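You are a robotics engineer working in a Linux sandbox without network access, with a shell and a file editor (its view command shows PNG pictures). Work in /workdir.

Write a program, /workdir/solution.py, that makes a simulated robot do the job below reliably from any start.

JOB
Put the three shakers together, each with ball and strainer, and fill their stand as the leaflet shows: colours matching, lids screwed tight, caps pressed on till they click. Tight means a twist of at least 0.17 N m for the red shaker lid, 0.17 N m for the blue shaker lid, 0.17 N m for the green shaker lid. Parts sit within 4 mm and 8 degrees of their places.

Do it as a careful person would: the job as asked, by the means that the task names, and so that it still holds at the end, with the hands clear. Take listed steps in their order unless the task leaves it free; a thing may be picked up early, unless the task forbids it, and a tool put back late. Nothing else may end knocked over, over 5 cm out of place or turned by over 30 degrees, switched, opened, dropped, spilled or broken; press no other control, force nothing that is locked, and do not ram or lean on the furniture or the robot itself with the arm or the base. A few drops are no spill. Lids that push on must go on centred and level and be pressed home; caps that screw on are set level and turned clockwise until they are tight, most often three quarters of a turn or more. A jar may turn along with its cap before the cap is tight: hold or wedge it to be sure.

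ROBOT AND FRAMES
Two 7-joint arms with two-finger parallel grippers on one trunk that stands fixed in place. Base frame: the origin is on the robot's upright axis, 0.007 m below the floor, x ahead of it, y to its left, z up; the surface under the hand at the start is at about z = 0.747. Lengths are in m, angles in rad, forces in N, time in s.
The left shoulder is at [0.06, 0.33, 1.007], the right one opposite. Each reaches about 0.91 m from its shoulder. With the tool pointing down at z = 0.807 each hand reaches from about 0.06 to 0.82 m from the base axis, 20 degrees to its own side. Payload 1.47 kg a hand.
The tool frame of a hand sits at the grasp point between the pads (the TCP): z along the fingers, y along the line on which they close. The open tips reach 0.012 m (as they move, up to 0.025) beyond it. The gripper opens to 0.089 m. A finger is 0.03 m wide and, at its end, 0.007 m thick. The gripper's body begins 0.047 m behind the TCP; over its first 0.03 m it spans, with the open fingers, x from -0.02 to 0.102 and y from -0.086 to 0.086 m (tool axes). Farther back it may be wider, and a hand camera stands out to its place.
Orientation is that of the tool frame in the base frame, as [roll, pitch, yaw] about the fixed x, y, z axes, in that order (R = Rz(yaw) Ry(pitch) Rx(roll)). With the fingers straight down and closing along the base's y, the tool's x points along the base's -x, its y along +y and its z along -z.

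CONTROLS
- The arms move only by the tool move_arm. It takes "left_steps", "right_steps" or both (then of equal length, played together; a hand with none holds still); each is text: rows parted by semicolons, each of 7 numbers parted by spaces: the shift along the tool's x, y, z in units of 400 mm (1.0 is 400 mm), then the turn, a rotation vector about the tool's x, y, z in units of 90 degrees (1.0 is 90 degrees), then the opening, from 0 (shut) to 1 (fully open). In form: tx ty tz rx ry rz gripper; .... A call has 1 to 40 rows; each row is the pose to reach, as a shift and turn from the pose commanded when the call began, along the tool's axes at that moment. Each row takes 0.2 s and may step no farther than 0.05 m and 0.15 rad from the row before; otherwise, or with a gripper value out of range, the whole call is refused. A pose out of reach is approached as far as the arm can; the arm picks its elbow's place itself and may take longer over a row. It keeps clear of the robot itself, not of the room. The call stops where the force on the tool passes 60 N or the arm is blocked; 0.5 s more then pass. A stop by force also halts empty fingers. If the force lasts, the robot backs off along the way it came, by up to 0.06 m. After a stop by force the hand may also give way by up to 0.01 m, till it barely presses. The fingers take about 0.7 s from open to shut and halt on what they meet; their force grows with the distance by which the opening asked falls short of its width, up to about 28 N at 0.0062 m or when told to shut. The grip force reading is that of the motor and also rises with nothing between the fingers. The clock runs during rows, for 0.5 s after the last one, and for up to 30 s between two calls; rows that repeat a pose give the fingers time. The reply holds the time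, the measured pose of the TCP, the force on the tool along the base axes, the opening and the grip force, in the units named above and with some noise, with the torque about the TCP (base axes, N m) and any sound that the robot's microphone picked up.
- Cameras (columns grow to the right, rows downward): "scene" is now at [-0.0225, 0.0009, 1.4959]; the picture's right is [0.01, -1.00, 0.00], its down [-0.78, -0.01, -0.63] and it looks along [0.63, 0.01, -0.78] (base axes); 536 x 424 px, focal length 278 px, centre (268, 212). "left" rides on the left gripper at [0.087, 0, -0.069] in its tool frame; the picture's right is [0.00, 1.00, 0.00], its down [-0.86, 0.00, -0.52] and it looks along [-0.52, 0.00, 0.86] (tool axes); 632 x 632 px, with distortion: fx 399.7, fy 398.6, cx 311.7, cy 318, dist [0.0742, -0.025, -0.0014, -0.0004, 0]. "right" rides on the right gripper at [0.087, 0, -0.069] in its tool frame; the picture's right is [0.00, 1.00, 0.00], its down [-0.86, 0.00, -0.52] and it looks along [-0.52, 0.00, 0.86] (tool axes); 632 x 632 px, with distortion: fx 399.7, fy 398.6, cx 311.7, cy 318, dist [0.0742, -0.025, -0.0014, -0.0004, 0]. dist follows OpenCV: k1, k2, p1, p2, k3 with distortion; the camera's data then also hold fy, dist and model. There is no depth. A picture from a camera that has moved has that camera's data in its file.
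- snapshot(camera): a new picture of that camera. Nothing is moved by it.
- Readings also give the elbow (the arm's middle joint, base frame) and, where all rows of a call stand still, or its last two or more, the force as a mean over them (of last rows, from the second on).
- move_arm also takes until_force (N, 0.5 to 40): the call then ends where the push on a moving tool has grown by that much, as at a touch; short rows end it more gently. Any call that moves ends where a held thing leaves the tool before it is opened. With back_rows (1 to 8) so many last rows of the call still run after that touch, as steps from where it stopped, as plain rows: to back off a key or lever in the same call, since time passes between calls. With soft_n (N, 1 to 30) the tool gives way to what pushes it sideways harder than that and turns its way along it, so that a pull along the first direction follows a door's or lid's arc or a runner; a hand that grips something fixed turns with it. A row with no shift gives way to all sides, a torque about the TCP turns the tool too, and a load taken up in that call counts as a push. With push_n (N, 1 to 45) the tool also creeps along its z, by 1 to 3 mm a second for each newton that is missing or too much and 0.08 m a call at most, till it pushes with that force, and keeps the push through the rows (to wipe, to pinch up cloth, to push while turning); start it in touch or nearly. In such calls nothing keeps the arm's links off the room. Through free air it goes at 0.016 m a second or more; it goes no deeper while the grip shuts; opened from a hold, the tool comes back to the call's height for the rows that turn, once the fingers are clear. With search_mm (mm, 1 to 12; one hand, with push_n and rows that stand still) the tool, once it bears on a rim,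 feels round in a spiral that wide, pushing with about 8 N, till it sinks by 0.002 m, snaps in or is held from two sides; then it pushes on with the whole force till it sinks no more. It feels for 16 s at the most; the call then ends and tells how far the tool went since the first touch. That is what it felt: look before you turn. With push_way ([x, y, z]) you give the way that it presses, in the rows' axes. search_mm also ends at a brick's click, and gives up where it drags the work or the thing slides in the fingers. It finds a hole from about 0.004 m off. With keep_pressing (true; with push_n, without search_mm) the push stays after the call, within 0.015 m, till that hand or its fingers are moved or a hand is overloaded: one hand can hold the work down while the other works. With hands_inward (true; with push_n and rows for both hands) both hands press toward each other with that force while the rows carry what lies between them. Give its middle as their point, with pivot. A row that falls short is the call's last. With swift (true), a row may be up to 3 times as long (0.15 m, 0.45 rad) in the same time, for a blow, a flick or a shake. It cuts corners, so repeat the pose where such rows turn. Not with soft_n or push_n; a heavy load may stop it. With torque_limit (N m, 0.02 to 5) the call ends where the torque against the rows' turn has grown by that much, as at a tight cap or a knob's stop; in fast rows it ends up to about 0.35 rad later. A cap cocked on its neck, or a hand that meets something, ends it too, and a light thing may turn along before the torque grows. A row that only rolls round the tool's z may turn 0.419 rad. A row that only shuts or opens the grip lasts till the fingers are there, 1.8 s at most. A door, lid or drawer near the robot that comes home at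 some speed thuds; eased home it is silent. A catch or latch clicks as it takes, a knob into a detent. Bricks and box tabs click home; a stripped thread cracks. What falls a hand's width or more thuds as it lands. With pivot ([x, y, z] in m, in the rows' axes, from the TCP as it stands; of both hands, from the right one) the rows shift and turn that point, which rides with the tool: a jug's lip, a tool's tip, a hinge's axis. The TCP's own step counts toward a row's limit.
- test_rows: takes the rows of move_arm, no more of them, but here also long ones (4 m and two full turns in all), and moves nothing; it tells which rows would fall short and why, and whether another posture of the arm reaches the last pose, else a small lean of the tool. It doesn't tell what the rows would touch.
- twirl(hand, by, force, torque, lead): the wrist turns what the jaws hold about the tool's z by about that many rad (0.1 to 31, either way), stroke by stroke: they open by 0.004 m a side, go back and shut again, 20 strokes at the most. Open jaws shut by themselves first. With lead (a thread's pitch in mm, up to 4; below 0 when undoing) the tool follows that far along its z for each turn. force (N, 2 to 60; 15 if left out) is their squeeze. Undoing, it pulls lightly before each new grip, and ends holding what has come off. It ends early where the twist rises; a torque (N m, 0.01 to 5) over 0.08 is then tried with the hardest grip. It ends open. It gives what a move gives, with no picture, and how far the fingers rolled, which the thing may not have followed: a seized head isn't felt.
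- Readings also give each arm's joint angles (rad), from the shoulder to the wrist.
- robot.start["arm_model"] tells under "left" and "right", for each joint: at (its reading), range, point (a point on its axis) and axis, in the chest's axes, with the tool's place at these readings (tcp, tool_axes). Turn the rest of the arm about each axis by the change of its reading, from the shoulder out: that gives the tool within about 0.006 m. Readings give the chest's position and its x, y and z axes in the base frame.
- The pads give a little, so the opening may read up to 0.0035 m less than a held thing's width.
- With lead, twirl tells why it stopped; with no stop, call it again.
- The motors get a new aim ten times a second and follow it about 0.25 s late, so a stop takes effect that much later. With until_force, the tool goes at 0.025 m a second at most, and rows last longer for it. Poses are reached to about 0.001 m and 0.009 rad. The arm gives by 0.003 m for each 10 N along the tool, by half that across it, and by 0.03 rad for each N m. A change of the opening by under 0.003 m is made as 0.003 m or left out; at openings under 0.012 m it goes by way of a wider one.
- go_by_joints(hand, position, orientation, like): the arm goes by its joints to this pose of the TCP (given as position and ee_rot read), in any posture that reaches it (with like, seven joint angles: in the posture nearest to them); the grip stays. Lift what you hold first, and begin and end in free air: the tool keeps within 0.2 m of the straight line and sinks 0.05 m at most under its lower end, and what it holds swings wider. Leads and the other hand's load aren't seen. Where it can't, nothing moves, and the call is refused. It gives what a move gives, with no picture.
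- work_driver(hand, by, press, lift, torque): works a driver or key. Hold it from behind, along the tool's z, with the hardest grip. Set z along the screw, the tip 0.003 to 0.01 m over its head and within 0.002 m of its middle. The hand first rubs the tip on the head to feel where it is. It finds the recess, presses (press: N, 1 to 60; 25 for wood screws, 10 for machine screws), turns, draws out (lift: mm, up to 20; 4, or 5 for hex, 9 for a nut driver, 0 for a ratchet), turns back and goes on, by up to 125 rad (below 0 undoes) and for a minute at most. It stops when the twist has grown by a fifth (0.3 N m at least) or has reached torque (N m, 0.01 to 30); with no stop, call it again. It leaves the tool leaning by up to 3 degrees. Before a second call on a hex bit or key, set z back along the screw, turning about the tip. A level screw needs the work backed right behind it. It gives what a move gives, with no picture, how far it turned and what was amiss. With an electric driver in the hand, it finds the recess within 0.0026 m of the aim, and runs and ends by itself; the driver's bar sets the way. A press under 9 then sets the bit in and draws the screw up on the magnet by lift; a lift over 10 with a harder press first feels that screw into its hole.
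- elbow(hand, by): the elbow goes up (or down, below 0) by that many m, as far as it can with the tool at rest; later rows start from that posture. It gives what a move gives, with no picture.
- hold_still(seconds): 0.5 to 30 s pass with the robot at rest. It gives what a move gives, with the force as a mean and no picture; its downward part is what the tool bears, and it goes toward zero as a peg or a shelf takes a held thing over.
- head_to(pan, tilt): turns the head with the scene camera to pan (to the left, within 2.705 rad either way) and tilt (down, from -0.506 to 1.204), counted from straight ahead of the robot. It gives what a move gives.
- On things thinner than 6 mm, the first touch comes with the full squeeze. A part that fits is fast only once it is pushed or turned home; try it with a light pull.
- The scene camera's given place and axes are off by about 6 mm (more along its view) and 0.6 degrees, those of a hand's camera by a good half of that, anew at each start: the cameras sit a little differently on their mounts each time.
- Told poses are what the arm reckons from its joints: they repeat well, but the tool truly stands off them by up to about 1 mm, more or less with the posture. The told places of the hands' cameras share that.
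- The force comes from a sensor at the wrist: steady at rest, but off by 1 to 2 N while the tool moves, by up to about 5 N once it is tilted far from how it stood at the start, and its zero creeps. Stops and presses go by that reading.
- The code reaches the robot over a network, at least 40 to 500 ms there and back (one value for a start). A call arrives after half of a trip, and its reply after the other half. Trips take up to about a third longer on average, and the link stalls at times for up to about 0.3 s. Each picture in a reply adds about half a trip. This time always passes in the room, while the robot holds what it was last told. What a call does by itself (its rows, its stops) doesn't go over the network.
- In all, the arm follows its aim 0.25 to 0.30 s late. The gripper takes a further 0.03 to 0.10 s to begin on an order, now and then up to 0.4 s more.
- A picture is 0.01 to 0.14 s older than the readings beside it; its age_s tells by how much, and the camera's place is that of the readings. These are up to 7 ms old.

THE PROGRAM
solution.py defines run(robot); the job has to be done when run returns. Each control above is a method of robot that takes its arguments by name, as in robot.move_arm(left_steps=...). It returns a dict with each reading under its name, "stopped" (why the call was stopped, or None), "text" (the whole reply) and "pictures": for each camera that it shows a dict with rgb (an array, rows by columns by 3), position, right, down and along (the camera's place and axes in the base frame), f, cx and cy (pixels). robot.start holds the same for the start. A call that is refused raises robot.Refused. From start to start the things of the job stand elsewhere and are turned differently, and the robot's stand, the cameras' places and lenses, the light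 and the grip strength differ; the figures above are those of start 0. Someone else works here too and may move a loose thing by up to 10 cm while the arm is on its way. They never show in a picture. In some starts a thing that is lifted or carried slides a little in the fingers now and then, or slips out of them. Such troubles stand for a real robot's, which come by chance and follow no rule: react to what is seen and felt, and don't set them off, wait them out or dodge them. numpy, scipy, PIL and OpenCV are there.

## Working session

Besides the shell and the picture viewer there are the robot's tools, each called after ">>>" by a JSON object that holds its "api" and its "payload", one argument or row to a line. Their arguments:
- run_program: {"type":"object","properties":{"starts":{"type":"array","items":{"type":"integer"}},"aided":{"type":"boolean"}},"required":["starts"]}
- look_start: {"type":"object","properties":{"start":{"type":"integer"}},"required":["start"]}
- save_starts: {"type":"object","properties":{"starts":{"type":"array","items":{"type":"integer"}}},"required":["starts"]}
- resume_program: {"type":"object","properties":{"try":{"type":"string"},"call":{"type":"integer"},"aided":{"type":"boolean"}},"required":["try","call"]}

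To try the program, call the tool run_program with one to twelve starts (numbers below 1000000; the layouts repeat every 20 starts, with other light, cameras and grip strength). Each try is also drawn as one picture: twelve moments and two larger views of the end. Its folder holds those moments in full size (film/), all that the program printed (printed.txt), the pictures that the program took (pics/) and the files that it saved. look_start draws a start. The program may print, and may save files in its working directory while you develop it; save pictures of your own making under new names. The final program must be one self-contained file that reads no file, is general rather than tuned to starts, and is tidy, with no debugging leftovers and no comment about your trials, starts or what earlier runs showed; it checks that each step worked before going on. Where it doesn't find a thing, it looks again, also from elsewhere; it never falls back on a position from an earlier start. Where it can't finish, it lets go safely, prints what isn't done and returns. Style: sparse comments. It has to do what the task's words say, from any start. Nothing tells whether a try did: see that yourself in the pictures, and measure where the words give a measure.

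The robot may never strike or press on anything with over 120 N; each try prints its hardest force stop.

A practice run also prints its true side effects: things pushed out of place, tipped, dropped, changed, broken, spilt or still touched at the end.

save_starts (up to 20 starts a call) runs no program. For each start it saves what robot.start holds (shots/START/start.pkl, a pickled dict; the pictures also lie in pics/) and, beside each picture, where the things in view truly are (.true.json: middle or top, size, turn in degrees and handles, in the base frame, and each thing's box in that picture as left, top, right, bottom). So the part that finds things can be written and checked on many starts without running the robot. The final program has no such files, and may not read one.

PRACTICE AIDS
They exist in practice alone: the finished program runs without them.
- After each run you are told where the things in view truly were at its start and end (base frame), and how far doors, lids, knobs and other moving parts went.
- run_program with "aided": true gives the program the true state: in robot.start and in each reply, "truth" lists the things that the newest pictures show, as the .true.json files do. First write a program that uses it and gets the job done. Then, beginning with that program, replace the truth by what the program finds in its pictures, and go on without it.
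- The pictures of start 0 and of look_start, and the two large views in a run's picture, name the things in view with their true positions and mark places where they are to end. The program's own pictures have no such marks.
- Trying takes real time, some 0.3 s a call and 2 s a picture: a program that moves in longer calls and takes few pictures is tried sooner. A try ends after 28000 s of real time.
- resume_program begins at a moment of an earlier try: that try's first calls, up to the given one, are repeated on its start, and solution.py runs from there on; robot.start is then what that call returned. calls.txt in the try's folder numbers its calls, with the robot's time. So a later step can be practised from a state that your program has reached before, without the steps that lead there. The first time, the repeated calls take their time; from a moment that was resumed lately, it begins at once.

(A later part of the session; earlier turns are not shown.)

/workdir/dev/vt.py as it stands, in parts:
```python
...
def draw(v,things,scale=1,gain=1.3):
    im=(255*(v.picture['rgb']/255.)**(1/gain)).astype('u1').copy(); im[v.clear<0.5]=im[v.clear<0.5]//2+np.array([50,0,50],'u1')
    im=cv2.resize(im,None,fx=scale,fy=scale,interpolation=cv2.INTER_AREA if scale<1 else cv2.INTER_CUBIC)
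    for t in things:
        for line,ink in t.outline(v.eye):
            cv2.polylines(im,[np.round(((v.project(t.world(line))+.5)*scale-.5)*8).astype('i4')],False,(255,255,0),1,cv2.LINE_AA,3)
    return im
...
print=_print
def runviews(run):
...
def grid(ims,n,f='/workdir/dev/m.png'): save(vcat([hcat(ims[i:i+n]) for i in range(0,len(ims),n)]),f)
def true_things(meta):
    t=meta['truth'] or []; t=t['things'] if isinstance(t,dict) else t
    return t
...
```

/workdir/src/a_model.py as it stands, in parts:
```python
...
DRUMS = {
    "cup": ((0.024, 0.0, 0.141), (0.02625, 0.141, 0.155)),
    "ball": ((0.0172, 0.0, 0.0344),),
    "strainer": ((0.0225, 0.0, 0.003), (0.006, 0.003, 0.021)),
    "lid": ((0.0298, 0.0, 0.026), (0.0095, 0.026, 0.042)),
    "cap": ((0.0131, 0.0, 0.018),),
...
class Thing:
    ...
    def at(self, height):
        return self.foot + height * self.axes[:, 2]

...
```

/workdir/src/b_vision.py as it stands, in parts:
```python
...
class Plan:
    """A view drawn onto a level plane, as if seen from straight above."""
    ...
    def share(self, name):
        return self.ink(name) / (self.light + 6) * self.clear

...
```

```bash
cd /workdir && sed -n 241,460p src/e_job.py; cat dev/devlog.py dev/xlib.py dev/x2.py
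```

```text
    def place_stand(self):
        """Draws the stand nearer if a hole is out of reach, and takes out what its cups would bar."""
        table, stand = self.table, self.table.stand
        way = unit(np.array([-stand.foot[0], 0.1 - stand.foot[1], 0]))
        for pull in np.arange(0, 0.26, 0.02):
            if self.can_fill(replace(stand, foot=stand.foot + way * pull)):
                break
        else:
            raise Trouble("the stand is out of reach")
        if pull:
            lane = [replace(stand, foot=stand.foot + way * s) for s in np.linspace(0, pull + 0.02, 5)]
            for thing in filter(table.is_loose, table.things):
                if min(ghost.distance(thing.at(0.01)) for ghost in lane) < thing.radius + 0.008:
                    self.arrange(thing, lambda at: min(ghost.distance(at.at(0.01)) for ghost in lane) > at.radius + 0.03)
            self.pull_stand(way * (pull + 0.02))
        cups = [seated(Thing("shaker", colour, None), stand) for colour in COLOURS]
        for thing in [thing for thing in table.things if table.is_loose(thing) and thing.kind != "cup"]:
            later = cups + [other for other in table.besides(thing) if other.kind != "cup"]
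            self.arrange(thing, lambda at: self.choose(at, at, later))
        table.ready = True

    def can_fill(self, stand):
        shakers = [seated(Thing("shaker", colour, None), stand) for colour in COLOURS]
        fixed = [self.table.things[0], stand] + shakers
        loads = [seated(Thing("tub", "white", None), stand)] + shakers
        loads += [seated(Thing(kind, "white", None), shaker) for kind in ("strainer", "cap") for shaker in shakers]
        return all(self.choose(thing, thing, [other for other in fixed if gap(other.foot, thing.foot) > 0.012]) for thing in loads)

    def pull_stand(self, by):
        """Pinches the wall beside the nearest empty hole and slides the stand along."""
        stand, grips = self.table.stand, []
        for (x, _), side, tilt, hand in product(HOLES.values(), (1, -1), (0.0, 0.25, 0.5), self.hands):
            ahead = stand.axes[:, 0] * np.sign(stand.axes[:, 0] @ (stand.foot - hand.shoulder))
            wall = replace(stand, foot=stand.world(np.array([x, side * 0.033, 0])))
            pose = grip_pose(wall, np.arctan2(ahead[1], ahead[0]), tilt)
            if hand.slack(pose.shifted(UP * HOVER)) > 0.01 and hand.clearance(pose, 0.046, self.table.besides(stand)) > 0.008:
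                grips.append((tilt + 3 * wall.foot[0], hand, stand.local(wall.foot), pose))
        if not grips:
            raise Trouble("the stand can't be gripped")
        _, hand, wall, pose = min(grips, key=lambda grip: grip[0])
        hand.opening = 0.046
        self.travel(hand, pose.shifted(UP * HOVER))
        self.sight(hand.look(), stand)
        pose = grip_pose(replace(stand, foot=stand.world(wall)), pose.yaw, pose.tilt)
        gripped = hand.lower(pose) < 0.004 and abs(hand.jaws(0) - GRIPS["stand"][0]) < 0.005
        arrived = gripped and hand.follow([pose.shifted(by)], step=0.006, until_force=20)
        dev_say(hand, f"pull {by} {gripped} {arrived}")  #DEV
        stand.foot = stand.foot + (hand.pose.place - pose.place) * (1, 1, 0)
        hand.jaws(0.04)
        self.rise(hand)
        self.sight(hand.look(), stand)
        if not arrived:
            raise Trouble("the stand didn't come along")

    def hold_at(self, place, others):
        """The best way to hold a cup at this place while the other hand turns its lid, if there is any."""
        holds, top = [], grip_pose(replace(place, kind="shaker"), 0, 0).shifted(UP * HOVER)
        close = [thing for thing in others if thing.distance(place.at(0.15)) < 0.085 or thing.distance(place.at(0.01)) < 0.045]
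        for hand, yaw in product(self.hands, (1.57, 1.35, 1.8, 1.2, 2.0)):
            pose = grip_pose(place, -hand.side * yaw, np.pi / 2, SIDE_GRIP)
            flange = pose.place - 0.247 * pose.ahead
            bent = flange[0] > 0.3 and yaw + hand.side * hand.bearing(flange) > 1.2
            if bent and self.other(hand).slack(top) > 0.012 and hand.slack(pose) > 0.02:
                blocking = [thing for thing in others if thing in close or hand.clearance(pose, OPEN, [thing]) < 0.012]
                if all(map(self.table.is_loose, blocking)):
                    holds.append(Hold(hand, pose, blocking))
        return min(holds, key=lambda hold: len(hold.blocking) + 2 * self.tried.count((hold.hand, hold.pose.yaw)), default=None)

    def make_room(self, place, hold):
        for thing in hold.blocking:
            self.arrange(thing, lambda at: hold.hand.clearance(hold.pose, OPEN, [at]) > 0.03 and gap(at.foot, place.foot) > 0.12)

    def take_out(self, cup):
        """Puts the cup on a cleared place where one hand can hold it and the other turn its lid."""
        options = []
        for place in self.table.free_places(cup, 0.0):
            nearby = [replace(place, foot=place.foot + (x, y, 0)) for x, y in ((0, 0), (0.004, 0.004), (0.004, -0.004), (-0.005, 0))]
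            holds = list(takewhile(bool, (self.hold_at(near, self.table.besides(cup)) for near in nearby)))
            if len(holds) == len(nearby):
                options.append((max(len(hold.blocking) for hold in holds), place, holds[0]))
                if not options[-1][0]:
                    break
        if not options:
            raise Trouble("there is no room to screw a lid on")
        _, place, hold = min(options, key=lambda option: option[0])
        self.make_room(place, hold)
        self.transfer(cup, place)

    def add(self, kind, colour):
        vessel = self.table.vessel(colour)
        if kind == "lid" and not self.hold_at(vessel, self.table.besides(vessel)):
            self.take_out(vessel)
        parts = sorted(self.table.get(kind, colour), key=lambda part: (gap(part.foot, vessel.foot) > 0.02, -part.foot[1]))
        part = next((part for part in parts if self.choose(part, vessel)), None) or next(
            (part for part in parts if self.choose(part, part)), parts[0])
        self.transfer(part, vessel)
        self.table.pack(vessel, part)

    def tighten(self, colour):
        """One hand holds the cup from the side while the other turns the lid."""
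        shaker = self.table.vessel(colour)
        hold = self.hold_at(shaker, self.table.besides(shaker))
        if not hold:
            return self.take_out(shaker)
        self.make_room(shaker, hold)
        holder, hand = hold.hand, self.other(hold.hand)
        self.tried.append((holder, hold.pose.yaw))
        self.park(holder)
        self.grasp(holder, shaker, hold.pose.yaw, np.pi / 2, SIDE_GRIP, 3 * HOVER)
        dev_say(holder, f"holding {holder.name} yaw {hold.pose.yaw} q {holder.reading('joint angles')} elbow {holder.reading('elbow')}")  #DEV
        lid = seated(shaker.contents[-1], shaker)
        over = grip_pose(shaker, hand.bearing(shaker.foot), 0, SCREW_GRIP).shifted(UP * 0.04)
        hand.opening = SCREW_GRIP[0] + 0.016
        self.travel(hand, over)
        if not self.table.confirm([hand.look()], lid, others=()):
            raise Trouble(f"the {lid} is not on its cup")
        grip = grip_pose(replace(shaker, foot=np.array([*lid.foot[:2], self.table.floor])), over.yaw + 1.0, 0, SCREW_GRIP)
        hand.go(grip.shifted(UP * 0.04))
        if hand.lower(grip) > 0.004:
            raise Trouble(f"something is in the way at the {lid}")
        tight = hand.screw(16, TIGHT)
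        self.rise(hand)
        self.travel(hand, over)
        home = self.table.confirm([hand.look()], lid, others=()) and lid.foot[2] - self.table.floor < DRUMS["shaker"][1][1] + 0.0035
        dev_say(hand, f"   lid at {(lid.foot[2] - self.table.floor) * 1000:.1f}")  #DEV
        shaker.foot = np.array([*lid.foot[:2], self.table.floor])
        self.park(hand)
        holder.jaws(OPEN)
        self.rise(holder, 0.13)
        if not (tight and home):
            raise Moved(f"the {lid} is not tight yet")
        shaker.kind, shaker.contents[-1].fast = "shaker", True

    def press_cap(self, colour):
        """Presses on the cap with the shut finger tips until it clicks."""
        shaker = self.table.vessel(colour)
        cap = shaker.contents[-1]
        choice = self.choose(seated(cap, shaker), shaker)
        if choice is None:
            raise Trouble(f"the {cap} is out of reach")
        hand, pose = choice.hand, Pose(UP, choice.yaw_from, 1.3 * choice.tilt)
        tip = pose.axes @ (-0.015 * np.sign(pose.tilt), 0, tip_length(0))
        hand.opening, hand.heard = OPEN, ""
        self.travel(hand, hand.within_reach(replace(pose, place=shaker.at(shaker.height + HOVER) - tip)))
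        self.sight(hand.look(), shaker)
        pose.place = shaker.at(shaker.height) - tip
        hand.jaws(0.001)
        hand.go(pose.shifted(UP * 0.012), step=0.015)
        above = hand.lower(pose.shifted(-UP * 0.006), 0.002) - 0.006
        dev_say(hand, f"   cap top {above * 1000:.1f} t{pose.tilt}")  #DEV
        for force in (15, 30, 45):
            if above < 0.007 and not cap.fast:
                hand.play([hand.pose] * 8, push_n=force, push_way=(-UP @ pose.axes).tolist())
                dev_say(hand, f"   press {force} {(hand.tool[0][2] - pose.place[2]) * 1000:.1f}", True)  #DEV
                cap.fast = "snap" in hand.heard
        self.rise(hand)
        if not cap.fast:
            raise Moved(f"the {cap} didn't click")

    def steps(self):
        """Each step as (name, whether it is done, how to do it)."""
        table = self.table
        vessels, tub = [table.vessel(colour) for colour in COLOURS], table.get("tub")[0]

        def adding(kind, vessel):
            return f"{vessel.colour} shaker's {kind}", len(vessel.contents) > FILLING.index(kind), partial(self.add, kind, vessel.colour)

        def is_fast(kind, vessel):
            return any(part.fast for part in vessel.contents if part.kind == kind)

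        yield "stand within reach", table.ready, self.place_stand
        for cup in sorted(vessels, key=lambda cup: -cup.foot[0]):
            yield f"{cup.colour} cup in the stand", table.in_its_hole(cup) or len(cup.contents) > 1, partial(self.transfer, cup, table.stand)
        for kind, cup in product(("ball", "strainer"), vessels):
            yield adding(kind, cup)
        for shaker in vessels:
            yield adding("lid", shaker)
            yield f"{shaker.colour} lid tight", is_fast("lid", shaker), partial(self.tighten, shaker.colour)
            yield f"{shaker.colour} shaker in the stand", table.in_its_hole(shaker), partial(self.transfer, shaker, table.stand)
        for shaker in vessels:
            yield adding("cap", shaker)
            yield f"{shaker.colour} cap clicked", is_fast("cap", shaker), partial(self.press_cap, shaker.colour)
        yield "tub in the stand", table.in_its_hole(tub), partial(self.transfer, tub, table.stand)

    def left_to_do(self):
        return {name: action for name, done, action in self.steps() if not done}

    def work(self):
        """Does the first open step until none is left. After trouble, and at the end, it looks over the whole table."""
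        failures, looked = Counter(), True
        while (todo := self.left_to_do()) or not looked:
            name, action = next(iter(todo.items()), ("last look", self.survey))
            try:
                action()
                looked = not todo
            except Trouble as trouble:
                print(f"{name}: {trouble}")
                failures[name] += 1
                if failures[name] > 5 or not todo:
                    raise
                if not isinstance(trouble, Moved) or any(hand.load for hand in self.hands):
                    self.free_hands()
                    self.survey()


def run(robot):
    job = Job(robot)
    dev_start(job)  #DEV
    try:
        job.wake()
        job.survey()
        job.work()
        print("All three shakers and the tub are in the stand.")
    except Trouble as trouble:
        with suppress(Trouble):
            job.free_hands()
        undone = "the whole job" if job.table.area is None else ", ".join(job.left_to_do()) or "the last check"
        print(f"Stopped because {trouble}. Not done: {undone}.")


# ---- development aids
import pickle, time, traceback
DEV = dict(views=[], truth=None, job=None, out=None, lines=[], calls=0)
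def dlog(s):
    DEV['lines'].append(s)
    if DEV['job']:
        with open('log.txt', 'a') as f: f.write(s + '\n')
def flat(t): return dict(vars(t), contents=(1,) * len(t.contents))
def mm(v): return '(' + ' '.join('%.1f' % (1000 * x) for x in v) + ')'
def dev_true(thing):
    t = DEV['truth'] or []
    t = t['things'] if isinstance(t, dict) else t
    key = {'shaker': 'cup', 'capped shaker': 'cup', 'loose shaker': 'cup'}.get(thing.kind, thing.kind)
    mid = thing.at(0.0775) if key == 'cup' else thing.middle
    c = [x for x in t if x['name'].endswith(key) and (thing.colour not in COLOURS or x['name'].startswith(thing.colour))]
    if not c: return ''
    x = min(c, key=lambda x: np.linalg.norm(x['centre'] - mid))
    return ' err%s tt%s' % (mm(mid - x['centre']), x['tilt'])
def dev_seen(views, thing, seen, share):
    LOG.append((thing, share, seen))
    if len(views) == 1:
        dlog('   #%d seen %s d%s lean%.1f q%.2f%s' % (DEV['calls'], thing, mm(seen.foot - thing.foot), np.degrees(seen.lean), share, dev_true(seen)))
        DEV['views'][-1]['fits'].append(('seen', flat(thing)))
    elif share < 0.6 or gap(seen.foot, thing.foot) > 0.003:
        dlog('   #%d stock %s d%s q%.2f' % (DEV['calls'], thing, mm(seen.foot - thing.foot), share))
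def dev_held(hand, thing, seen, share, tag='   held'):
    A = turn(UP * hand.pose.yaw)
    dlog('%s #%d %s d%s lean%.1f q%.2f%s' % (tag, DEV['calls'], thing, mm((seen.foot - thing.foot) @ A), np.degrees(seen.lean), share, dev_true(seen)))
    DEV['views'][-1]['fits'].append((tag.strip(), flat(thing)))
def dev_say(hand, s, force=False):
    dlog('%s |#%d %.0fs%s%s' % (s, DEV['calls'], hand.link.reply['time_s'], ' F%s T%s' % (hand.reading('contact_force').round(0).tolist(), hand.reading('torque').round(2).tolist()) if force else '', hand.heard))
class Spy:
    def __init__(s, robot): s.robot = robot
    def __getattr__(s, k):
        f = getattr(s.robot, k)
        if k in ('start', 'Refused'): return f
        def g(**kw):
            r = f(**kw); DEV['calls'] += 1
            if k == 'snapshot':
                DEV['truth'] = r.get('truth'); j = DEV['job']; h = {h.name: h for h in j.hands}.get(kw['camera'])
                if h: DEV['views'].append(dict(call=DEV['calls'], hand=h.name, tool=h.tool, width=float(h.reading('width')), truth=r.get('truth'), fits=[], things=[flat(t) for t in j.table.things if t], floor=j.table.floor))
            elif 'heard' in r['text'] or (r['stopped'] and not ({'until_force', 'torque_limit'} & set(kw))) or 'out of reach' in r['text'] or 'blocked' in r['text']:
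                dlog('   ! #%d %s' % (DEV['calls'], [l[:150] for l in r['text'].split('\n') if not l.startswith(('left_', 'right_', 'time_s', 'chest', 'head ', 'left joints', 'right joints', 'truth', 'stops so', 'strokes', 'fingers rolled'))]))
            return r
        return g
def dev_start(job): DEV['job'] = job
_run, _print = run, print
def print(*a): _print(*a); dlog('>> #%d ' % DEV['calls'] + ' '.join(map(str, a)))
def run(robot):
    t0 = time.process_time()
    try: _run(Spy(robot))
    except Exception as e:
        dlog(traceback.format_exc()); _print('CRASH', repr(e))
    j = DEV['job']; dlog('cpu %.0f' % (time.process_time() - t0))
    pickle.dump(dict(views=DEV['views'], area=j.table.area, cams={h.name: vars(h.camera) for h in j.hands}), open('dev.pkl', 'wb'))

def tell(h, *names, tag=''):
    h.look(); t = DEV['truth']; t = t['things'] if isinstance(t, dict) else t
    print(tag, 'tcp', h.tool[0].round(4), 'F', h.reading('contact_force'), 'w', h.reading('width'), *['| %s %s tilt %s yaw %s' % (x['name'], x['centre'], x['tilt'], x['yaw']) for x in t if x['name'] in names])
def tru(name):
    t = DEV['truth']; t = t['things'] if isinstance(t, dict) else t
    return next((x for x in t if x['name'] == name), None)
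def _run(robot):
    j = Job(robot); dev_start(j); T = j.table; j.wake(); j.survey(); rng = np.random.default_rng(int(T.floor * 1e6)); out = []
    todo = [t for k in ('cap', 'strainer', 'lid', 'tub') for t in T.things if t.kind == k] + [min([t for t in T.things if t.kind == 'cup'], key=lambda t: gap(t.foot, (.6, .2)))]
    for i, t in enumerate(todo):
        try:
            c = j.choose(t, t); h = c.hand
            j.grasp(h, t, c.yaw_from, c.tilt); h.take(t)
            lean = (0, 1.4, 2.0)[i % 3] if i < 9 else 1.2
            j.rise(h, 0.2 if not lean else 0.1)
            if lean:
                place = np.array([*t.foot[:2], T.floor + 0.3]); yaw = h.bearing(place) - h.side * 1.3
                h.follow([h.within_reach(replace(h.pose, place=place)), h.within_reach(Pose(place, yaw, lean))])
                h.raise_elbow(T.floor + .45)
                room = min(h.links[:, 2].min() - T.floor, *(u.distance(h.links).min() for u in T.besides(t))) - .05
                h.lower(h.pose.shifted(-UP * min(room, h.clearance(h.pose, .08, T.besides(t)) + .1, .22)))
            h.load = None; h.jaws(OPEN); t.foot[2] = T.floor; t.axes = np.eye(3); j.free_hands()
        except Trouble as e:
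            print(t, e); j.free_hands()
    for h in j.hands:
        h.opening = OPEN
        for x, y, z, yaw, tilt in SURVEY:
            j.travel(h, h.within_reach(eye_pose(np.array([x, y * h.side, z]), yaw * h.side, tilt))); h.look()
        j.park(h)
```

>>> {"api": "run_program", "payload": {
  "starts": [80,81,82,83],
  "aided": true
}}

```text
start 80: the program ran to its end; ended at 623 s after 254 calls; force stops 0; side effects: none; picture: runs/026_start80/film.png
truly, at the start (base frame, m): shaker stand middle [0.689, 0.073, 0.763], turned -86.0 degrees; red shaker cup middle [0.552, 0.211, 0.825], turned -177.0 degrees; whisk ball middle [0.418, 0.065, 0.764], turned -177.0 degrees; strainer middle [0.722, 0.318, 0.758], turned -22.0 degrees; blue shaker cup middle [0.818, 0.325, 0.825], turned -105.0 degrees; whisk ball middle [0.575, 0.378, 0.764], turned -67.0 degrees; strainer middle [0.532, 0.041, 0.758], turned 55.0 degrees; green shaker cup middle [0.473, 0.303, 0.825], turned 118.0 degrees; whisk ball middle [0.582, 0.312, 0.764], turned -44.0 degrees; strainer middle [0.435, -0.085, 0.758], turned 115.0 degrees; whey tub middle [0.444, -0.249, 0.789], turned 81.0 degrees; red shaker lid middle [0.713, -0.326, 0.768], turned -92.0 degrees; red spout cap middle [0.614, -0.29, 0.756], turned 102.0 degrees; blue shaker lid middle [0.618, -0.373, 0.768], turned -117.0 degrees; blue spout cap middle [0.593, -0.075, 0.756], turned 61.0 degrees; green shaker lid middle [0.686, -0.223, 0.768], turned -121.0 degrees
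truly, at the end (base frame, m):

start 81: the program ran to its end; ended at 645 s after 243 calls; force stops 0; side effects: none; picture: runs/026_start81/film.png
truly, at the start (base frame, m): shaker stand middle [0.681, 0.202, 0.763], turned -85.0 degrees; red shaker cup middle [0.838, 0.461, 0.825], turned -74.0 degrees; whisk ball middle [0.405, 0.518, 0.764], turned 106.0 degrees; strainer middle [0.532, 0.358, 0.758], turned -170.0 degrees; blue shaker cup middle [0.67, 0.506, 0.825], turned -139.0 degrees; whisk ball middle [0.546, 0.555, 0.764], turned 178.0 degrees; strainer middle [0.495, 0.15, 0.758], turned -171.0 degrees; green shaker cup middle [0.48, 0.5, 0.825], turned -80.0 degrees; whisk ball middle [0.451, 0.207, 0.764], turned -77.0 degrees; strainer middle [0.826, 0.286, 0.758], turned 30.0 degrees; whey tub middle [0.446, 0.296, 0.789], turned -158.0 degrees; red shaker lid middle [0.59, -0.159, 0.768], turned 178.0 degrees; red spout cap middle [0.486, -0.216, 0.756], turned -134.0 degrees; blue shaker lid middle [0.491, -0.082, 0.768], turned 165.0 degrees; blue spout cap middle [0.534, 0.007, 0.756], turned -23.0 degrees; green shaker lid middle [0.633, -0.069, 0.768], turned 9.0 degrees
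truly, at the end (base frame, m): shaker stand middle [0.681, 0.202, 0.763], turned -85.0 degrees; red shaker cup middle [0.838, 0.461, 0.825], turned -74.0 degrees; whisk ball middle [0.405, 0.518, 0.764], turned 106.0 degrees; strainer middle [0.572, 0.275, 0.758], turned 135.0 degrees; blue shaker cup middle [0.703, 0.466, 0.773], turned -150.0 degrees; whisk ball middle [0.546, 0.555, 0.764], turned 178.0 degrees; strainer middle [0.495, 0.15, 0.758], turned -177.0 degrees; green shaker cup middle [0.477, 0.493, 0.825], turned -84.0 degrees; whisk ball middle [0.451, 0.207, 0.764], turned -77.0 degrees; strainer middle [0.826, 0.287, 0.758], turned 30.0 degrees; whey tub middle [0.445, 0.308, 0.774], turned -172.0 degrees; red shaker lid middle [0.595, -0.174, 0.768], turned 178.0 degrees; red spout cap middle [0.485, -0.215, 0.756], turned -129.0 degrees; blue shaker lid middle [0.49, -0.083, 0.769], turned 156.0 degrees; blue spout cap middle [0.526, -0.006, 0.76], turned 165.0 degrees; green shaker lid middle [0.685, -0.096, 0.769], turned 176.0 degrees
green cap the green cap is not to be seen
strainer the strainer sits badly in the fingers

start 82: the program ran to its end; ended at 823 s after 302 calls; force stops 0; side effects: sk cap red on the floor; picture: runs/026_start82/film.png
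truly, at the start (base frame, m): shaker stand middle [0.703, 0.083, 0.764], turned -90.0 degrees; red shaker cup middle [0.522, 0.328, 0.826], turned -76.0 degrees; whisk ball middle [0.561, 0.257, 0.765], turned 176.0 degrees; strainer middle [0.701, 0.385, 0.759], turned 158.0 degrees; blue shaker cup middle [0.851, 0.171, 0.826], turned -158.0 degrees; whisk ball middle [0.509, 0.406, 0.765], turned 119.0 degrees; strainer middle [0.577, 0.008, 0.759], turned -115.0 degrees; green shaker cup middle [0.615, 0.331, 0.826], turned 16.0 degrees; whisk ball middle [0.829, 0.302, 0.765], turned 18.0 degrees; strainer middle [0.469, -0.048, 0.759], turned -99.0 degrees; whey tub middle [0.516, -0.28, 0.79], turned -105.0 degrees; red shaker lid middle [0.707, -0.282, 0.769], turned 35.0 degrees; red spout cap middle [0.437, -0.218, 0.757], turned -110.0 degrees; blue shaker lid middle [0.568, 0.119, 0.769], turned -10.0 degrees; blue spout cap middle [0.581, -0.156, 0.757], turned 36.0 degrees; green shaker lid middle [0.704, -0.171, 0.769], turned -153.0 degrees
truly, at the end (base frame, m): shaker stand middle [0.703, 0.083, 0.764], turned -90.0 degrees; red shaker cup middle [0.522, 0.329, 0.826], turned -76.0 degrees; whisk ball middle [0.542, 0.257, 0.765], turned 173.0 degrees; strainer middle [0.726, 0.298, 0.759], turned 52.0 degrees; blue shaker cup middle [0.851, 0.171, 0.826], turned -158.0 degrees; whisk ball middle [0.509, 0.406, 0.765], turned 119.0 degrees; strainer middle [0.577, -0.001, 0.759], turned -109.0 degrees; green shaker cup middle [0.584, 0.265, 0.773], turned -179.0 degrees; whisk ball middle [0.829, 0.302, 0.765], turned 18.0 degrees; strainer middle [0.439, 0.036, 0.759], turned -47.0 degrees; whey tub middle [0.529, -0.315, 0.775], turned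 -4.0 degrees; red shaker lid middle [0.706, -0.3, 0.769], turned 52.0 degrees; red spout cap middle [0.174, 0.385, 0.021], turned -96.0 degrees; blue shaker lid middle [0.551, 0.029, 0.771], turned -100.0 degrees; blue spout cap middle [0.567, -0.076, 0.757], turned 113.0 degrees; green shaker lid middle [0.613, -0.201, 0.77], turned -126.0 degrees
the ball is not to be seen; looking again

start 83: the program ran to its end; ended at 600 s after 236 calls; force stops 0; side effects: none; picture: runs/026_start83/film.png
truly, at the start (base frame, m): shaker stand middle [0.686, -0.045, 0.75], turned -87.0 degrees; red shaker cup middle [0.84, 0.342, 0.812], turned -95.0 degrees; whisk ball middle [0.522, 0.288, 0.751], turned 88.0 degrees; strainer middle [0.585, -0.078, 0.745], turned -53.0 degrees; blue shaker cup middle [0.663, 0.353, 0.812], turned 108.0 degrees; whisk ball middle [0.461, 0.099, 0.751], turned 93.0 degrees; strainer middle [0.553, 0.221, 0.745], turned -178.0 degrees; green shaker cup middle [0.641, 0.226, 0.812], turned -70.0 degrees; whisk ball middle [0.404, 0.157, 0.751], turned 144.0 degrees; strainer middle [0.565, 0.133, 0.745], turned 158.0 degrees; whey tub middle [0.555, 0.041, 0.776], turned -130.0 degrees; red shaker lid middle [0.692, -0.409, 0.755], turned 31.0 degrees; red spout cap middle [0.523, -0.113, 0.743], turned 29.0 degrees; blue shaker lid middle [0.583, -0.326, 0.755], turned 36.0 degrees; blue spout cap middle [0.524, -0.402, 0.743], turned 1.0 degrees; green shaker lid middle [0.571, -0.227, 0.755], turned 177.0 degrees
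truly, at the end (base frame, m): 
green cap something is in the way at the green cap
blue lid the blue lid has moved
```

```bash
cd /workdir && cat dev/vt.py && cat dev/t10.py
```

```text
import sys, glob, json, time
src=''.join(open(f).read() for f in sorted(glob.glob('/workdir/src/*.py'))+['/workdir/dev/devlog.py']); open('/tmp/solution_src.py','w').write(src)
exec(compile(src,'/tmp/solution_src.py','exec'))
from camt import load, hcat, vcat, save
KN={'shaker stand':('stand','wood'),'whisk ball':('ball','wire'),'strainer':('strainer','white'),'whey tub':('tub','white')}
def from_truth(t):
    n=t['name']
    if n in KN: k,c=KN[n]
    elif n.split()[0] in COLOURS and n.split()[-1] in DRUMS: c,k=n.split()[0],n.split()[-1]
    else: return None
    return Thing(k,c,np.array([*t['centre'][:2],t['foot_top_z'][0]]),turn(UP*np.radians(t['yaw'])) if k=='stand' else np.eye(3))
CAMR=np.array([[0,1,0],[-0.8555,0,-0.5178],[-0.5178,0,0.8555]]).T
def mkview(f,cams,width=OPEN):
    d=load(f); h='left' if 'left' in f else 'right'
    R=np.array([d['right'],d['down'],d['along']]).T@CAMR.T
    v=View(d,cams[h],(np.array(d['position'])-R@CAMERA,R),width); v.name=f.split('/')[-1]; return v
def survey(s):
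    l=json.load(open(f'/workdir/data/sv{s}/log.json')); T={}
    for k,v in l.items():
        if k=='err': continue
        for t in (v['things'] if isinstance(v,dict) else v): T[(t['name'],tuple(t['centre']))]=t
    truth=[x for x in map(from_truth,T.values()) if x]
    cams={h:Camera() for h in SIDES}
    fs=[f for f in sorted(glob.glob(f'/workdir/data/sv{s}/*.png')) if 'scene' not in f and '000_' not in f]
    if s==28: fs=[f for f in fs if 'left' in f]
    return [mkview(f,cams) for f in fs],truth,cams
def draw(v,things,scale=1,gain=1.3):
    im=(255*(v.picture['rgb']/255.)**(1/gain)).astype('u1').copy(); im[v.clear<0.5]=im[v.clear<0.5]//2+np.array([50,0,50],'u1')
    im=cv2.resize(im,None,fx=scale,fy=scale,interpolation=cv2.INTER_AREA if scale<1 else cv2.INTER_CUBIC)
    for t in things:
        for line,ink in t.outline(v.eye):
            cv2.polylines(im,[np.round(((v.project(t.world(line))+.5)*scale-.5)*8).astype('i4')],False,(255,255,0),1,cv2.LINE_AA,3)
    return im
def calibrated(s):
    import pickle,os
    views,truth,cams=survey(s); f=f'/workdir/data/sv{s}/cams.pkl'
    balance_colours(views,.745)
    if not os.path.exists(f):
        calibrate(views,[replace(t) for t in truth]); pickle.dump({h:c.mount for h,c in cams.items()},open(f,'wb'))
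    for h,m in pickle.load(open(f,'rb')).items(): cams[h].mount=m
    for v in views: v.clear=v.finger_mask()
    return views,truth,cams
print=_print
def runviews(run):
    import pickle
    d=glob.glob(f'/workdir/runs/{run}')[0]; D=pickle.load(open(d+'/dev.pkl','rb')); cams={}
    for h,c in D['cams'].items(): cams[h]=Camera(); vars(cams[h]).update(c)
    class L(dict):
        def __missing__(s,k):
            r=s.meta[k]; v=View(load(s.files[k]),cams[r['hand']],r['tool'],r['width']); v.meta=r; v.name=k
            v.things=[Thing(**t) for t in r['things']]; v.fits=[(a,Thing(**t)) for a,t in r['fits']]; s[k]=v; return v
    l=L(); l.meta={r['call']:r for r in D['views']}; l.files=dict(zip([r['call'] for r in D['views']],[f for f in sorted(glob.glob(d+'/pics/*t.png'),key=lambda f:int(f.split('/')[-1].split('_')[0]))][-len(D['views']):])); l.cams=cams; l.area=D['area']; return l
def crop(v,t,size=380,things=None,pad=1.25,edges=True):
    p=v.project(t.skin()); c=(p.min(0)+p.max(0))/2; h=max(np.ptp(p,axis=0))/2*pad; k=size/2/h
    M=np.array([[k,0,size/2-k*c[0]],[0,k,size/2-k*c[1]]]); im=cv2.warpAffine((255*(v.picture['rgb']/255.)**(1/1.4)).astype('u1'),M,(size,size),flags=cv2.INTER_CUBIC)
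    for u in things or [t]:
        for line,ink in u.outline(v.eye):
            for q in v.project(u.world(line))@M[:,:2].T+M[:,2]:
                if abs(q).max()<5e3: cv2.circle(im,tuple(np.round(q*8).astype(int)),6,(255,255,0),-1,cv2.LINE_AA,3)
    cv2.putText(im,str(v.name),(2,12),0,.45,(255,255,0)); return im
def grid(ims,n,f='/workdir/dev/m.png'): save(vcat([hcat(ims[i:i+n]) for i in range(0,len(ims),n)]),f)
def true_things(meta):
    t=meta['truth'] or []; t=t['things'] if isinstance(t,dict) else t
    return t
def true_of(v,thing):
    key={'shaker':'lid','capped shaker':'lid','loose shaker':'lid'}.get(thing.kind,thing.kind); mid=thing.at(.163) if 'shaker' in thing.kind else thing.middle
    c=[x for x in true_things(v.meta) if x['name'].endswith(key) and (thing.colour not in COLOURS or x['name'].startswith(thing.colour))]
    if not c: return None,None
    x=min(c,key=lambda x:np.linalg.norm(x['centre']-mid)); return mid-x['centre'],x
def crope(v,t,size=470,pad=1.15,ink=None,others=(),reach=.001):
    p=v.project(t.skin()); c=(p.min(0)+p.max(0))/2; h=max(np.ptp(p,axis=0))/2*pad; k=size/2/h
    M=np.array([[k,0,size/2-k*c[0]],[0,k,size/2-k*c[1]]]); src=(255*(v.picture['rgb']/255.)**(1/1.4)).astype('u1')
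    if ink: a=v.ink(ink); src=np.dstack([np.clip(255*np.sqrt(a/np.percentile(a,99.5)),0,255).astype('u1')]*3)
    im=cv2.warpAffine(src,M,(size,size),flags=cv2.INTER_CUBIC); T=lambda q:tuple(np.round((q@M[:,:2].T+M[:,2])*8).clip(-1e5,1e5).astype(int))
    for line,_ in t.outline(v.eye):
        for q in v.project(t.world((line[1:]+line[:-1])/2)): cv2.circle(im,T(q),7,(255,0,255),-1,cv2.LINE_AA,3)
    e=find_edges(v,t,reach,others)
    for q,r in zip(v.project(t.world(e.points)),e.errors(t)):
        if abs(r)<max(1.2,.0006/v.pixel_size(t.middle)): cv2.circle(im,T(q),9,(255,255,0),-1,cv2.LINE_AA,3)
    cv2.putText(im,str(v.name),(2,12),0,.45,(255,255,0)); return im
def topview(things,area=None,k=520,title=''):
    im=np.full((int(.95*k),int(1.2*k),3),235,'u1'); T=lambda p:(np.stack([.7-p[...,1],1.15-p[...,0]],-1)*k).astype('i4')
    C=dict(red=(220,40,40),blue=(50,80,220),green=(30,160,50),white=(150,150,150),wire=(0,0,0),wood=(200,160,90))
    if area is not None: cv2.polylines(im,[T(area.reshape(-1,2))],True,(180,180,0))
    for t in things:
        cv2.polylines(im,[cv2.convexHull(T(t.skin()))],True,C[t.colour],2); cv2.putText(im,t.kind[:3],tuple(T(t.middle)+(-10,3)),0,.35,(0,0,0))
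    for x in (.4,.6,.8): cv2.putText(im,str(x),tuple(T(np.array([x,.69]))),0,.35,(0,0,0))
    cv2.putText(im,'0 '+title,tuple(T(np.array([.22,0.]))),0,.4,(0,0,0)); return im
from vt import *
from collections import defaultdict
res=defaultdict(list); err=defaultdict(list)
for d in sorted(glob.glob('../runs/'+sys.argv[1])):
    R=runviews(d.split('/')[-1])
    for k in sorted(R.meta)[18:]:
        v=R[k]; R.pop(k)
        for tag,t in v.fits:
            if t.kind=='ball' or tag!='seen' or (len(sys.argv)>2 and t.kind not in sys.argv[2:]): continue
            e,x=true_of(v,t)
            if e is None or np.linalg.norm(e)>.008 or x['tilt']>0: continue
            if t.kind=='cup' and not t.contents:
                nb=sum(u.kind=='ball' for u in v.things); ns=sum(u.kind=='strainer' for u in v.things); t.contents=(1,)*((nb==0)+(ns==0))
            oth=[u for u in v.things if np.linalg.norm(u.foot-t.foot)>.01]
            t.foot=t.foot-UP*e[2]
            s,q=fit([v],t,(.01,.01,float(__import__('os').environ.get('SZ',.0003)),0,0,.1*(t.kind=='stand')),.005,oth)
            e,x=true_of(v,s); a=v.tool[1][:,1]; fw=np.array([-a[1],a[0],0])
            stage='side' if v.tool[1][2,2]>-.1 else 'shut' if abs(v.width-GRIPS[t.kind][0])<.004 and gap(v.tool[0],t.foot)<.03 else 'near' if np.linalg.norm(v.tool[0]-t.at(t.height))<.032 else 'hover'
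            err[t.kind,len(t.contents),stage].append((e@fw*1e3,e@a*1e3,e[2]*1e3,q))
            lines=s.outline(v.eye)
            for line,ink in lines:
                u=replace(s); u.outline=lambda eye:[(line,ink)]
                E=find_edges(v,u,.0015,oth)
                if E.looked>5 and len(E.points)>2 and t.kind!='stand':
                    r=-E.errors(s)*v.pixel_size(s.world(line).mean(0))*1e3
                    res[t.kind,len(t.contents),round(float(np.hypot(*line[0,:2])),4),round(float(line[:,2].min()),3),round(float(line[:,2].max()),3)].append((np.median(r),np.median(abs(r-np.median(r))),len(r)/E.looked,E.looked))
np.set_printoptions(precision=2,suppress=True)
for k in sorted(res): a=np.array(res[k]); print(k,len(a),np.median(a,0),'sd %.2f'%a[:,0].std())
for k in sorted(err): a=np.array(err[k]); print(k,len(a),a.mean(0),a.std(0)[:3],'minq %.2f'%a[:,3].min())
```

```bash
cd /workdir/dev && cat > t20.py <<'E'
from vt import *
ims=[]
for s in (80,81,82,83):
    R=runviews(f'026_start{s}'); ks=sorted(R.meta)[-18:]; T={}
    for k in ks:
        for x in true_things(R.meta[k]): T.setdefault((x['name'],tuple(np.round(x['centre'],2))),[]).append((k,x))
    print(s)
    for (n,c),l in T.items():
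        x=l[0][1]
        if x['tilt']>3 and 'ball' not in n:
            print('  ',n,x['centre'],x['tilt'],x['yaw'],len(l), {k:v for k,v in x.items() if k not in ('name','centre','tilt','yaw')})
E
OMP_NUM_THREADS=1 python3 t20.py; cat ../runs/026_start81/log.txt | grep -B3 '>>'
```

```text
80
81
   blue shaker cup [0.703, 0.466, 0.773] 89 -150.0 18 {'size': [0.052, 0.052, 0.155], 'foot_top_z': [0.735, 0.811]}
   whey tub [0.445, 0.308, 0.774] 89 -172.0 18 {'size': [0.054, 0.054, 0.084], 'foot_top_z': [0.737, 0.811]}
   blue shaker lid [0.49, -0.083, 0.769] 143 156.0 18 {'size': [0.06, 0.06, 0.042], 'foot_top_z': [0.727, 0.812]}
   blue spout cap [0.526, -0.006, 0.76] 90 165.0 18 {'size': [0.027, 0.027, 0.018], 'foot_top_z': [0.745, 0.776]}
   green shaker lid [0.685, -0.096, 0.769] 143 176.0 18 {'size': [0.06, 0.06, 0.042], 'foot_top_z': [0.729, 0.81]}
82
   green shaker cup [0.584, 0.265, 0.773] 89 -179.0 18 {'size': [0.052, 0.052, 0.155], 'foot_top_z': [0.741, 0.805]}
   whey tub [0.529, -0.315, 0.775] 89 -4.0 18 {'size': [0.054, 0.054, 0.084], 'foot_top_z': [0.736, 0.814]}
   red shaker lid [0.706, -0.3, 0.769] 180 52.0 18 {'size': [0.06, 0.06, 0.042], 'foot_top_z': [0.748, 0.79]}
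   red spout cap [0.174, 0.385, 0.021] 88 -96.0 18 {'size': [0.027, 0.027, 0.018], 'foot_top_z': [0.004, 0.038]}
   blue shaker lid [0.551, 0.029, 0.771] 4 -100.0 18 {'size': [0.06, 0.06, 0.042], 'foot_top_z': [0.747, 0.796]}
   green shaker lid [0.613, -0.201, 0.77] 143 -126.0 18 {'size': [0.06, 0.06, 0.042], 'foot_top_z': [0.728, 0.813]}
   green spout cap [0.504, -0.075, 0.761] 89 164.0 1 {'size': [0.027, 0.027, 0.018], 'foot_top_z': [0.742, 0.78]}
83
   #66 seen blue cap d(-0.5 -0.2 -0.1) lean0.0 q1.00 err(0.0 -0.3 -0.7) tt0
   #77 seen green cap d(0.0 -0.5 0.3) lean0.0 q0.95 err(1.1 0.3 -0.5) tt0
   #79 seen green cap d(0.0 0.0 0.0) lean0.0 q0.00 err(47.1 -68.7 -0.5) tt0
>> #79 green cap the green cap is not to be seen
--
   #97 seen strainer d(-1.3 -1.2 -1.3) lean0.0 q1.00 err(0.3 -0.2 -0.8) tt0
   #99 seen strainer d(-0.4 -0.2 -0.0) lean0.0 q1.00 err(-0.1 -0.4 -0.8) tt0
   #101 seen strainer d(-0.2 0.6 0.1) lean0.0 q0.33 err(0.0 -0.6 -0.7) tt0
>> #101 strainer the strainer sits badly in the fingers
```

```bash
cd /workdir/dev && cat > t21.py <<'E'
from vt import *
ims=[]
for s in (80,81,82,83):
    R=runviews(f'026_start{s}'); ks=sorted(R.meta)[-18:]
    print(s,[len(true_things(R.meta[k])) for k in sorted(R.meta)][-40:])
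    for k in (ks[8],ks[17]): ims.append(draw(R[k],[],0.75))
grid(ims,4)
E
OMP_NUM_THREADS=1 python3 t21.py
```

```text
80 [0, 0, 0, 0, 0, 0, 0, 0, 0, 0, 0, 0, 0, 0, 0, 0, 0, 0, 0, 0, 0, 0, 0, 0, 0, 0, 0, 0, 0, 0, 0, 0, 0, 0, 0, 0, 0, 0, 0, 0]
81 [16, 16, 16, 16, 16, 16, 16, 16, 16, 16, 16, 16, 16, 16, 16, 16, 16, 16, 16, 16, 16, 16, 16, 16, 16, 16, 16, 16, 16, 16, 16, 16, 16, 16, 16, 16, 16, 16, 16, 16]
82 [16, 16, 16, 16, 16, 16, 16, 16, 16, 16, 0, 0, 0, 0, 0, 0, 16, 16, 16, 16, 16, 16, 16, 16, 16, 16, 16, 16, 16, 16, 16, 16, 16, 16, 16, 16, 16, 16, 16, 16]
83 [0, 0, 0, 0, 0, 0, 0, 0, 0, 0, 0, 0, 0, 0, 0, 0, 0, 0, 0, 0, 0, 0, 0, 0, 0, 0, 0, 0, 0, 0, 0, 0, 0, 0, 0, 0, 0, 0, 0, 0]
```

View /workdir/dev/m.png

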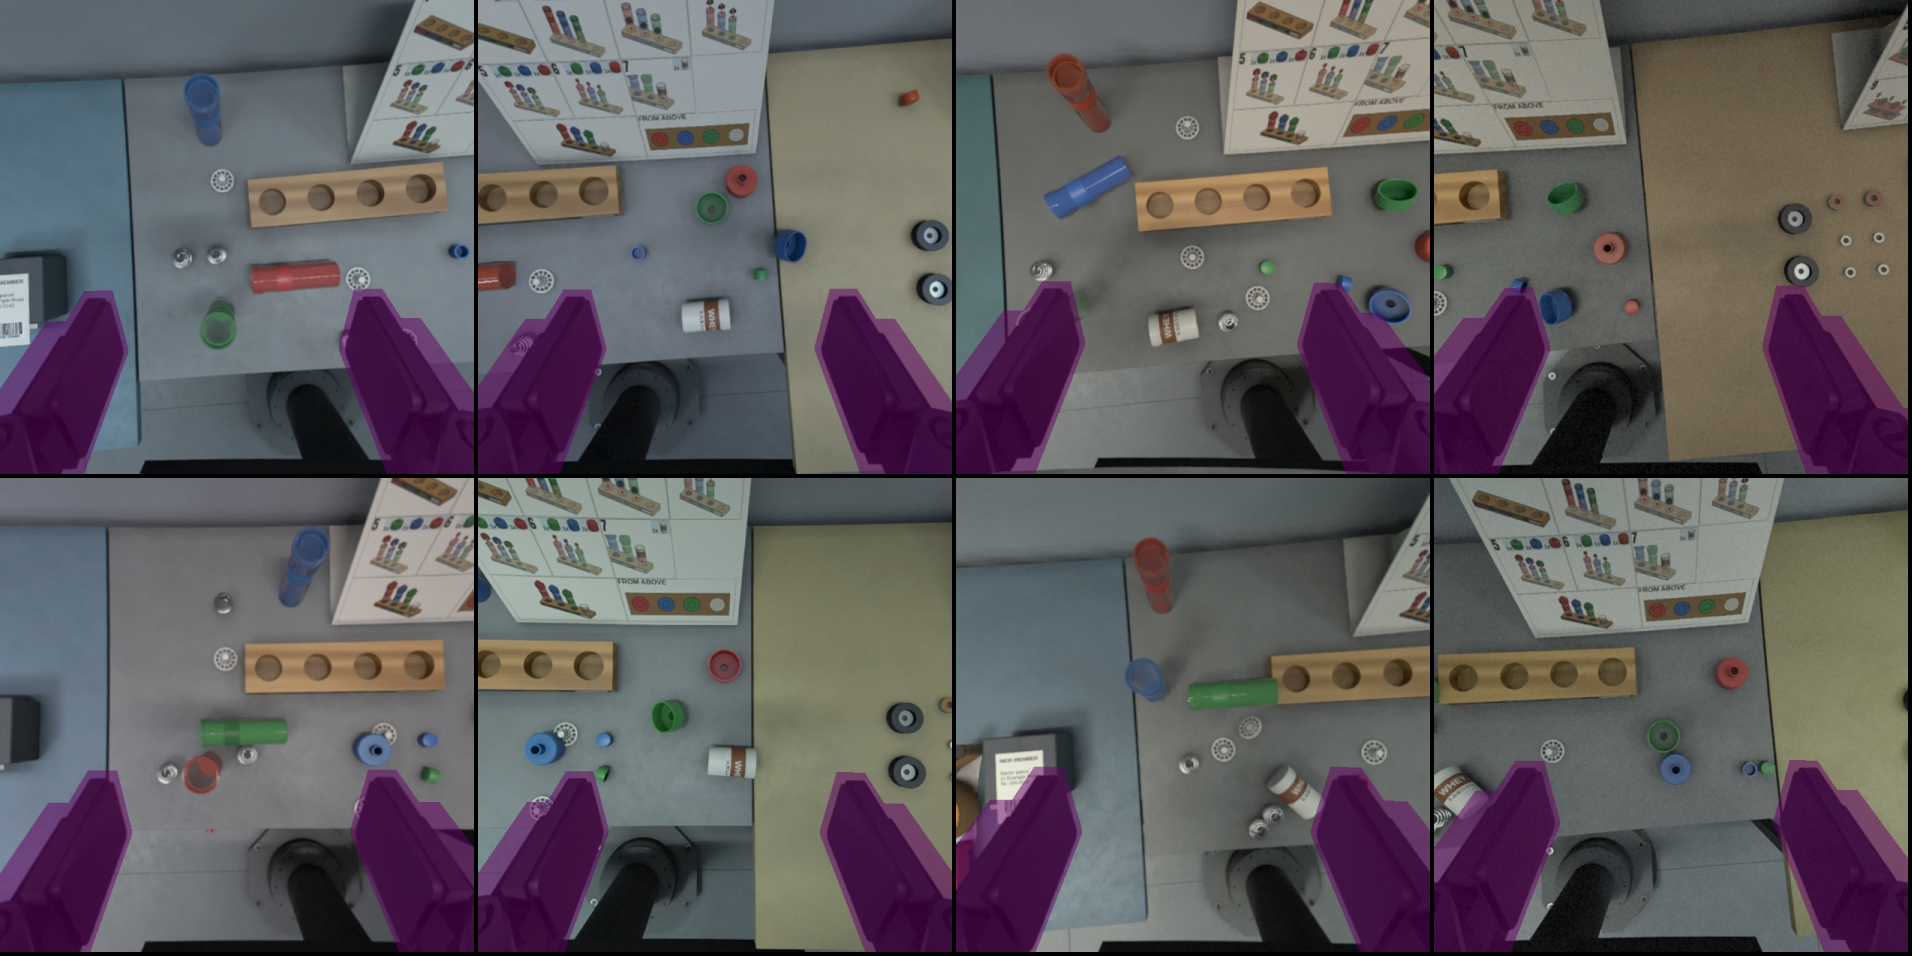

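```bash
cd /workdir/dev && cat > t22.py <<'E'
from vt import *
RESTS = {"cup": (1.555,), "strainer": (2.31,), "lid": (1.571, 2.49, 3.141), "cap": (1.571, 3.141), "tub": (1.556,)}
def bottom(t): return min(t.at(z)[2] - r * np.sin(t.lean) for r, *ends in DRUMS[t.kind] for z in ends)
def cover(views, colour, z):
    plans = [Plan(view, z, (0.66, 0.0), 0.8, 0.003) for view in views]
    def sh(p):
        if colour == 'white': return (p.light / (np.median(p.light[p.clear]) + 6) - 1) * p.clear
        return p.share(colour)
    return plans[0], (sum(np.clip(sh(plan) / 0.3 - 0.5, 0, 1) for plan in plans) / np.maximum(sum(plan.clear for plan in plans), 1)).astype('f4')
if __name__=='__main__':
  ims=[]
  for s in (80,81,82,83):
    R=runviews(f'026_start{s}'); V=[R[k] for k in sorted(R.meta)[-18:]]; fl=V[0].meta['floor']
    im=np.dstack([cover(V,c,fl+.018)[1] for c in ('red','green','blue')]); w=cover(V,'white',fl+.02)[1]
    f=lambda a:np.ascontiguousarray((255*a).astype('u1').transpose(1,0,2)[::-1,::-1][150:400])
    ims+=[cv2.resize(f(x),None,fx=1.6,fy=1.6) for x in (im,np.dstack([w]*3))]
  grid(ims,2)
E
OMP_NUM_THREADS=1 python3 t22.py
```

```text
(no output)
```

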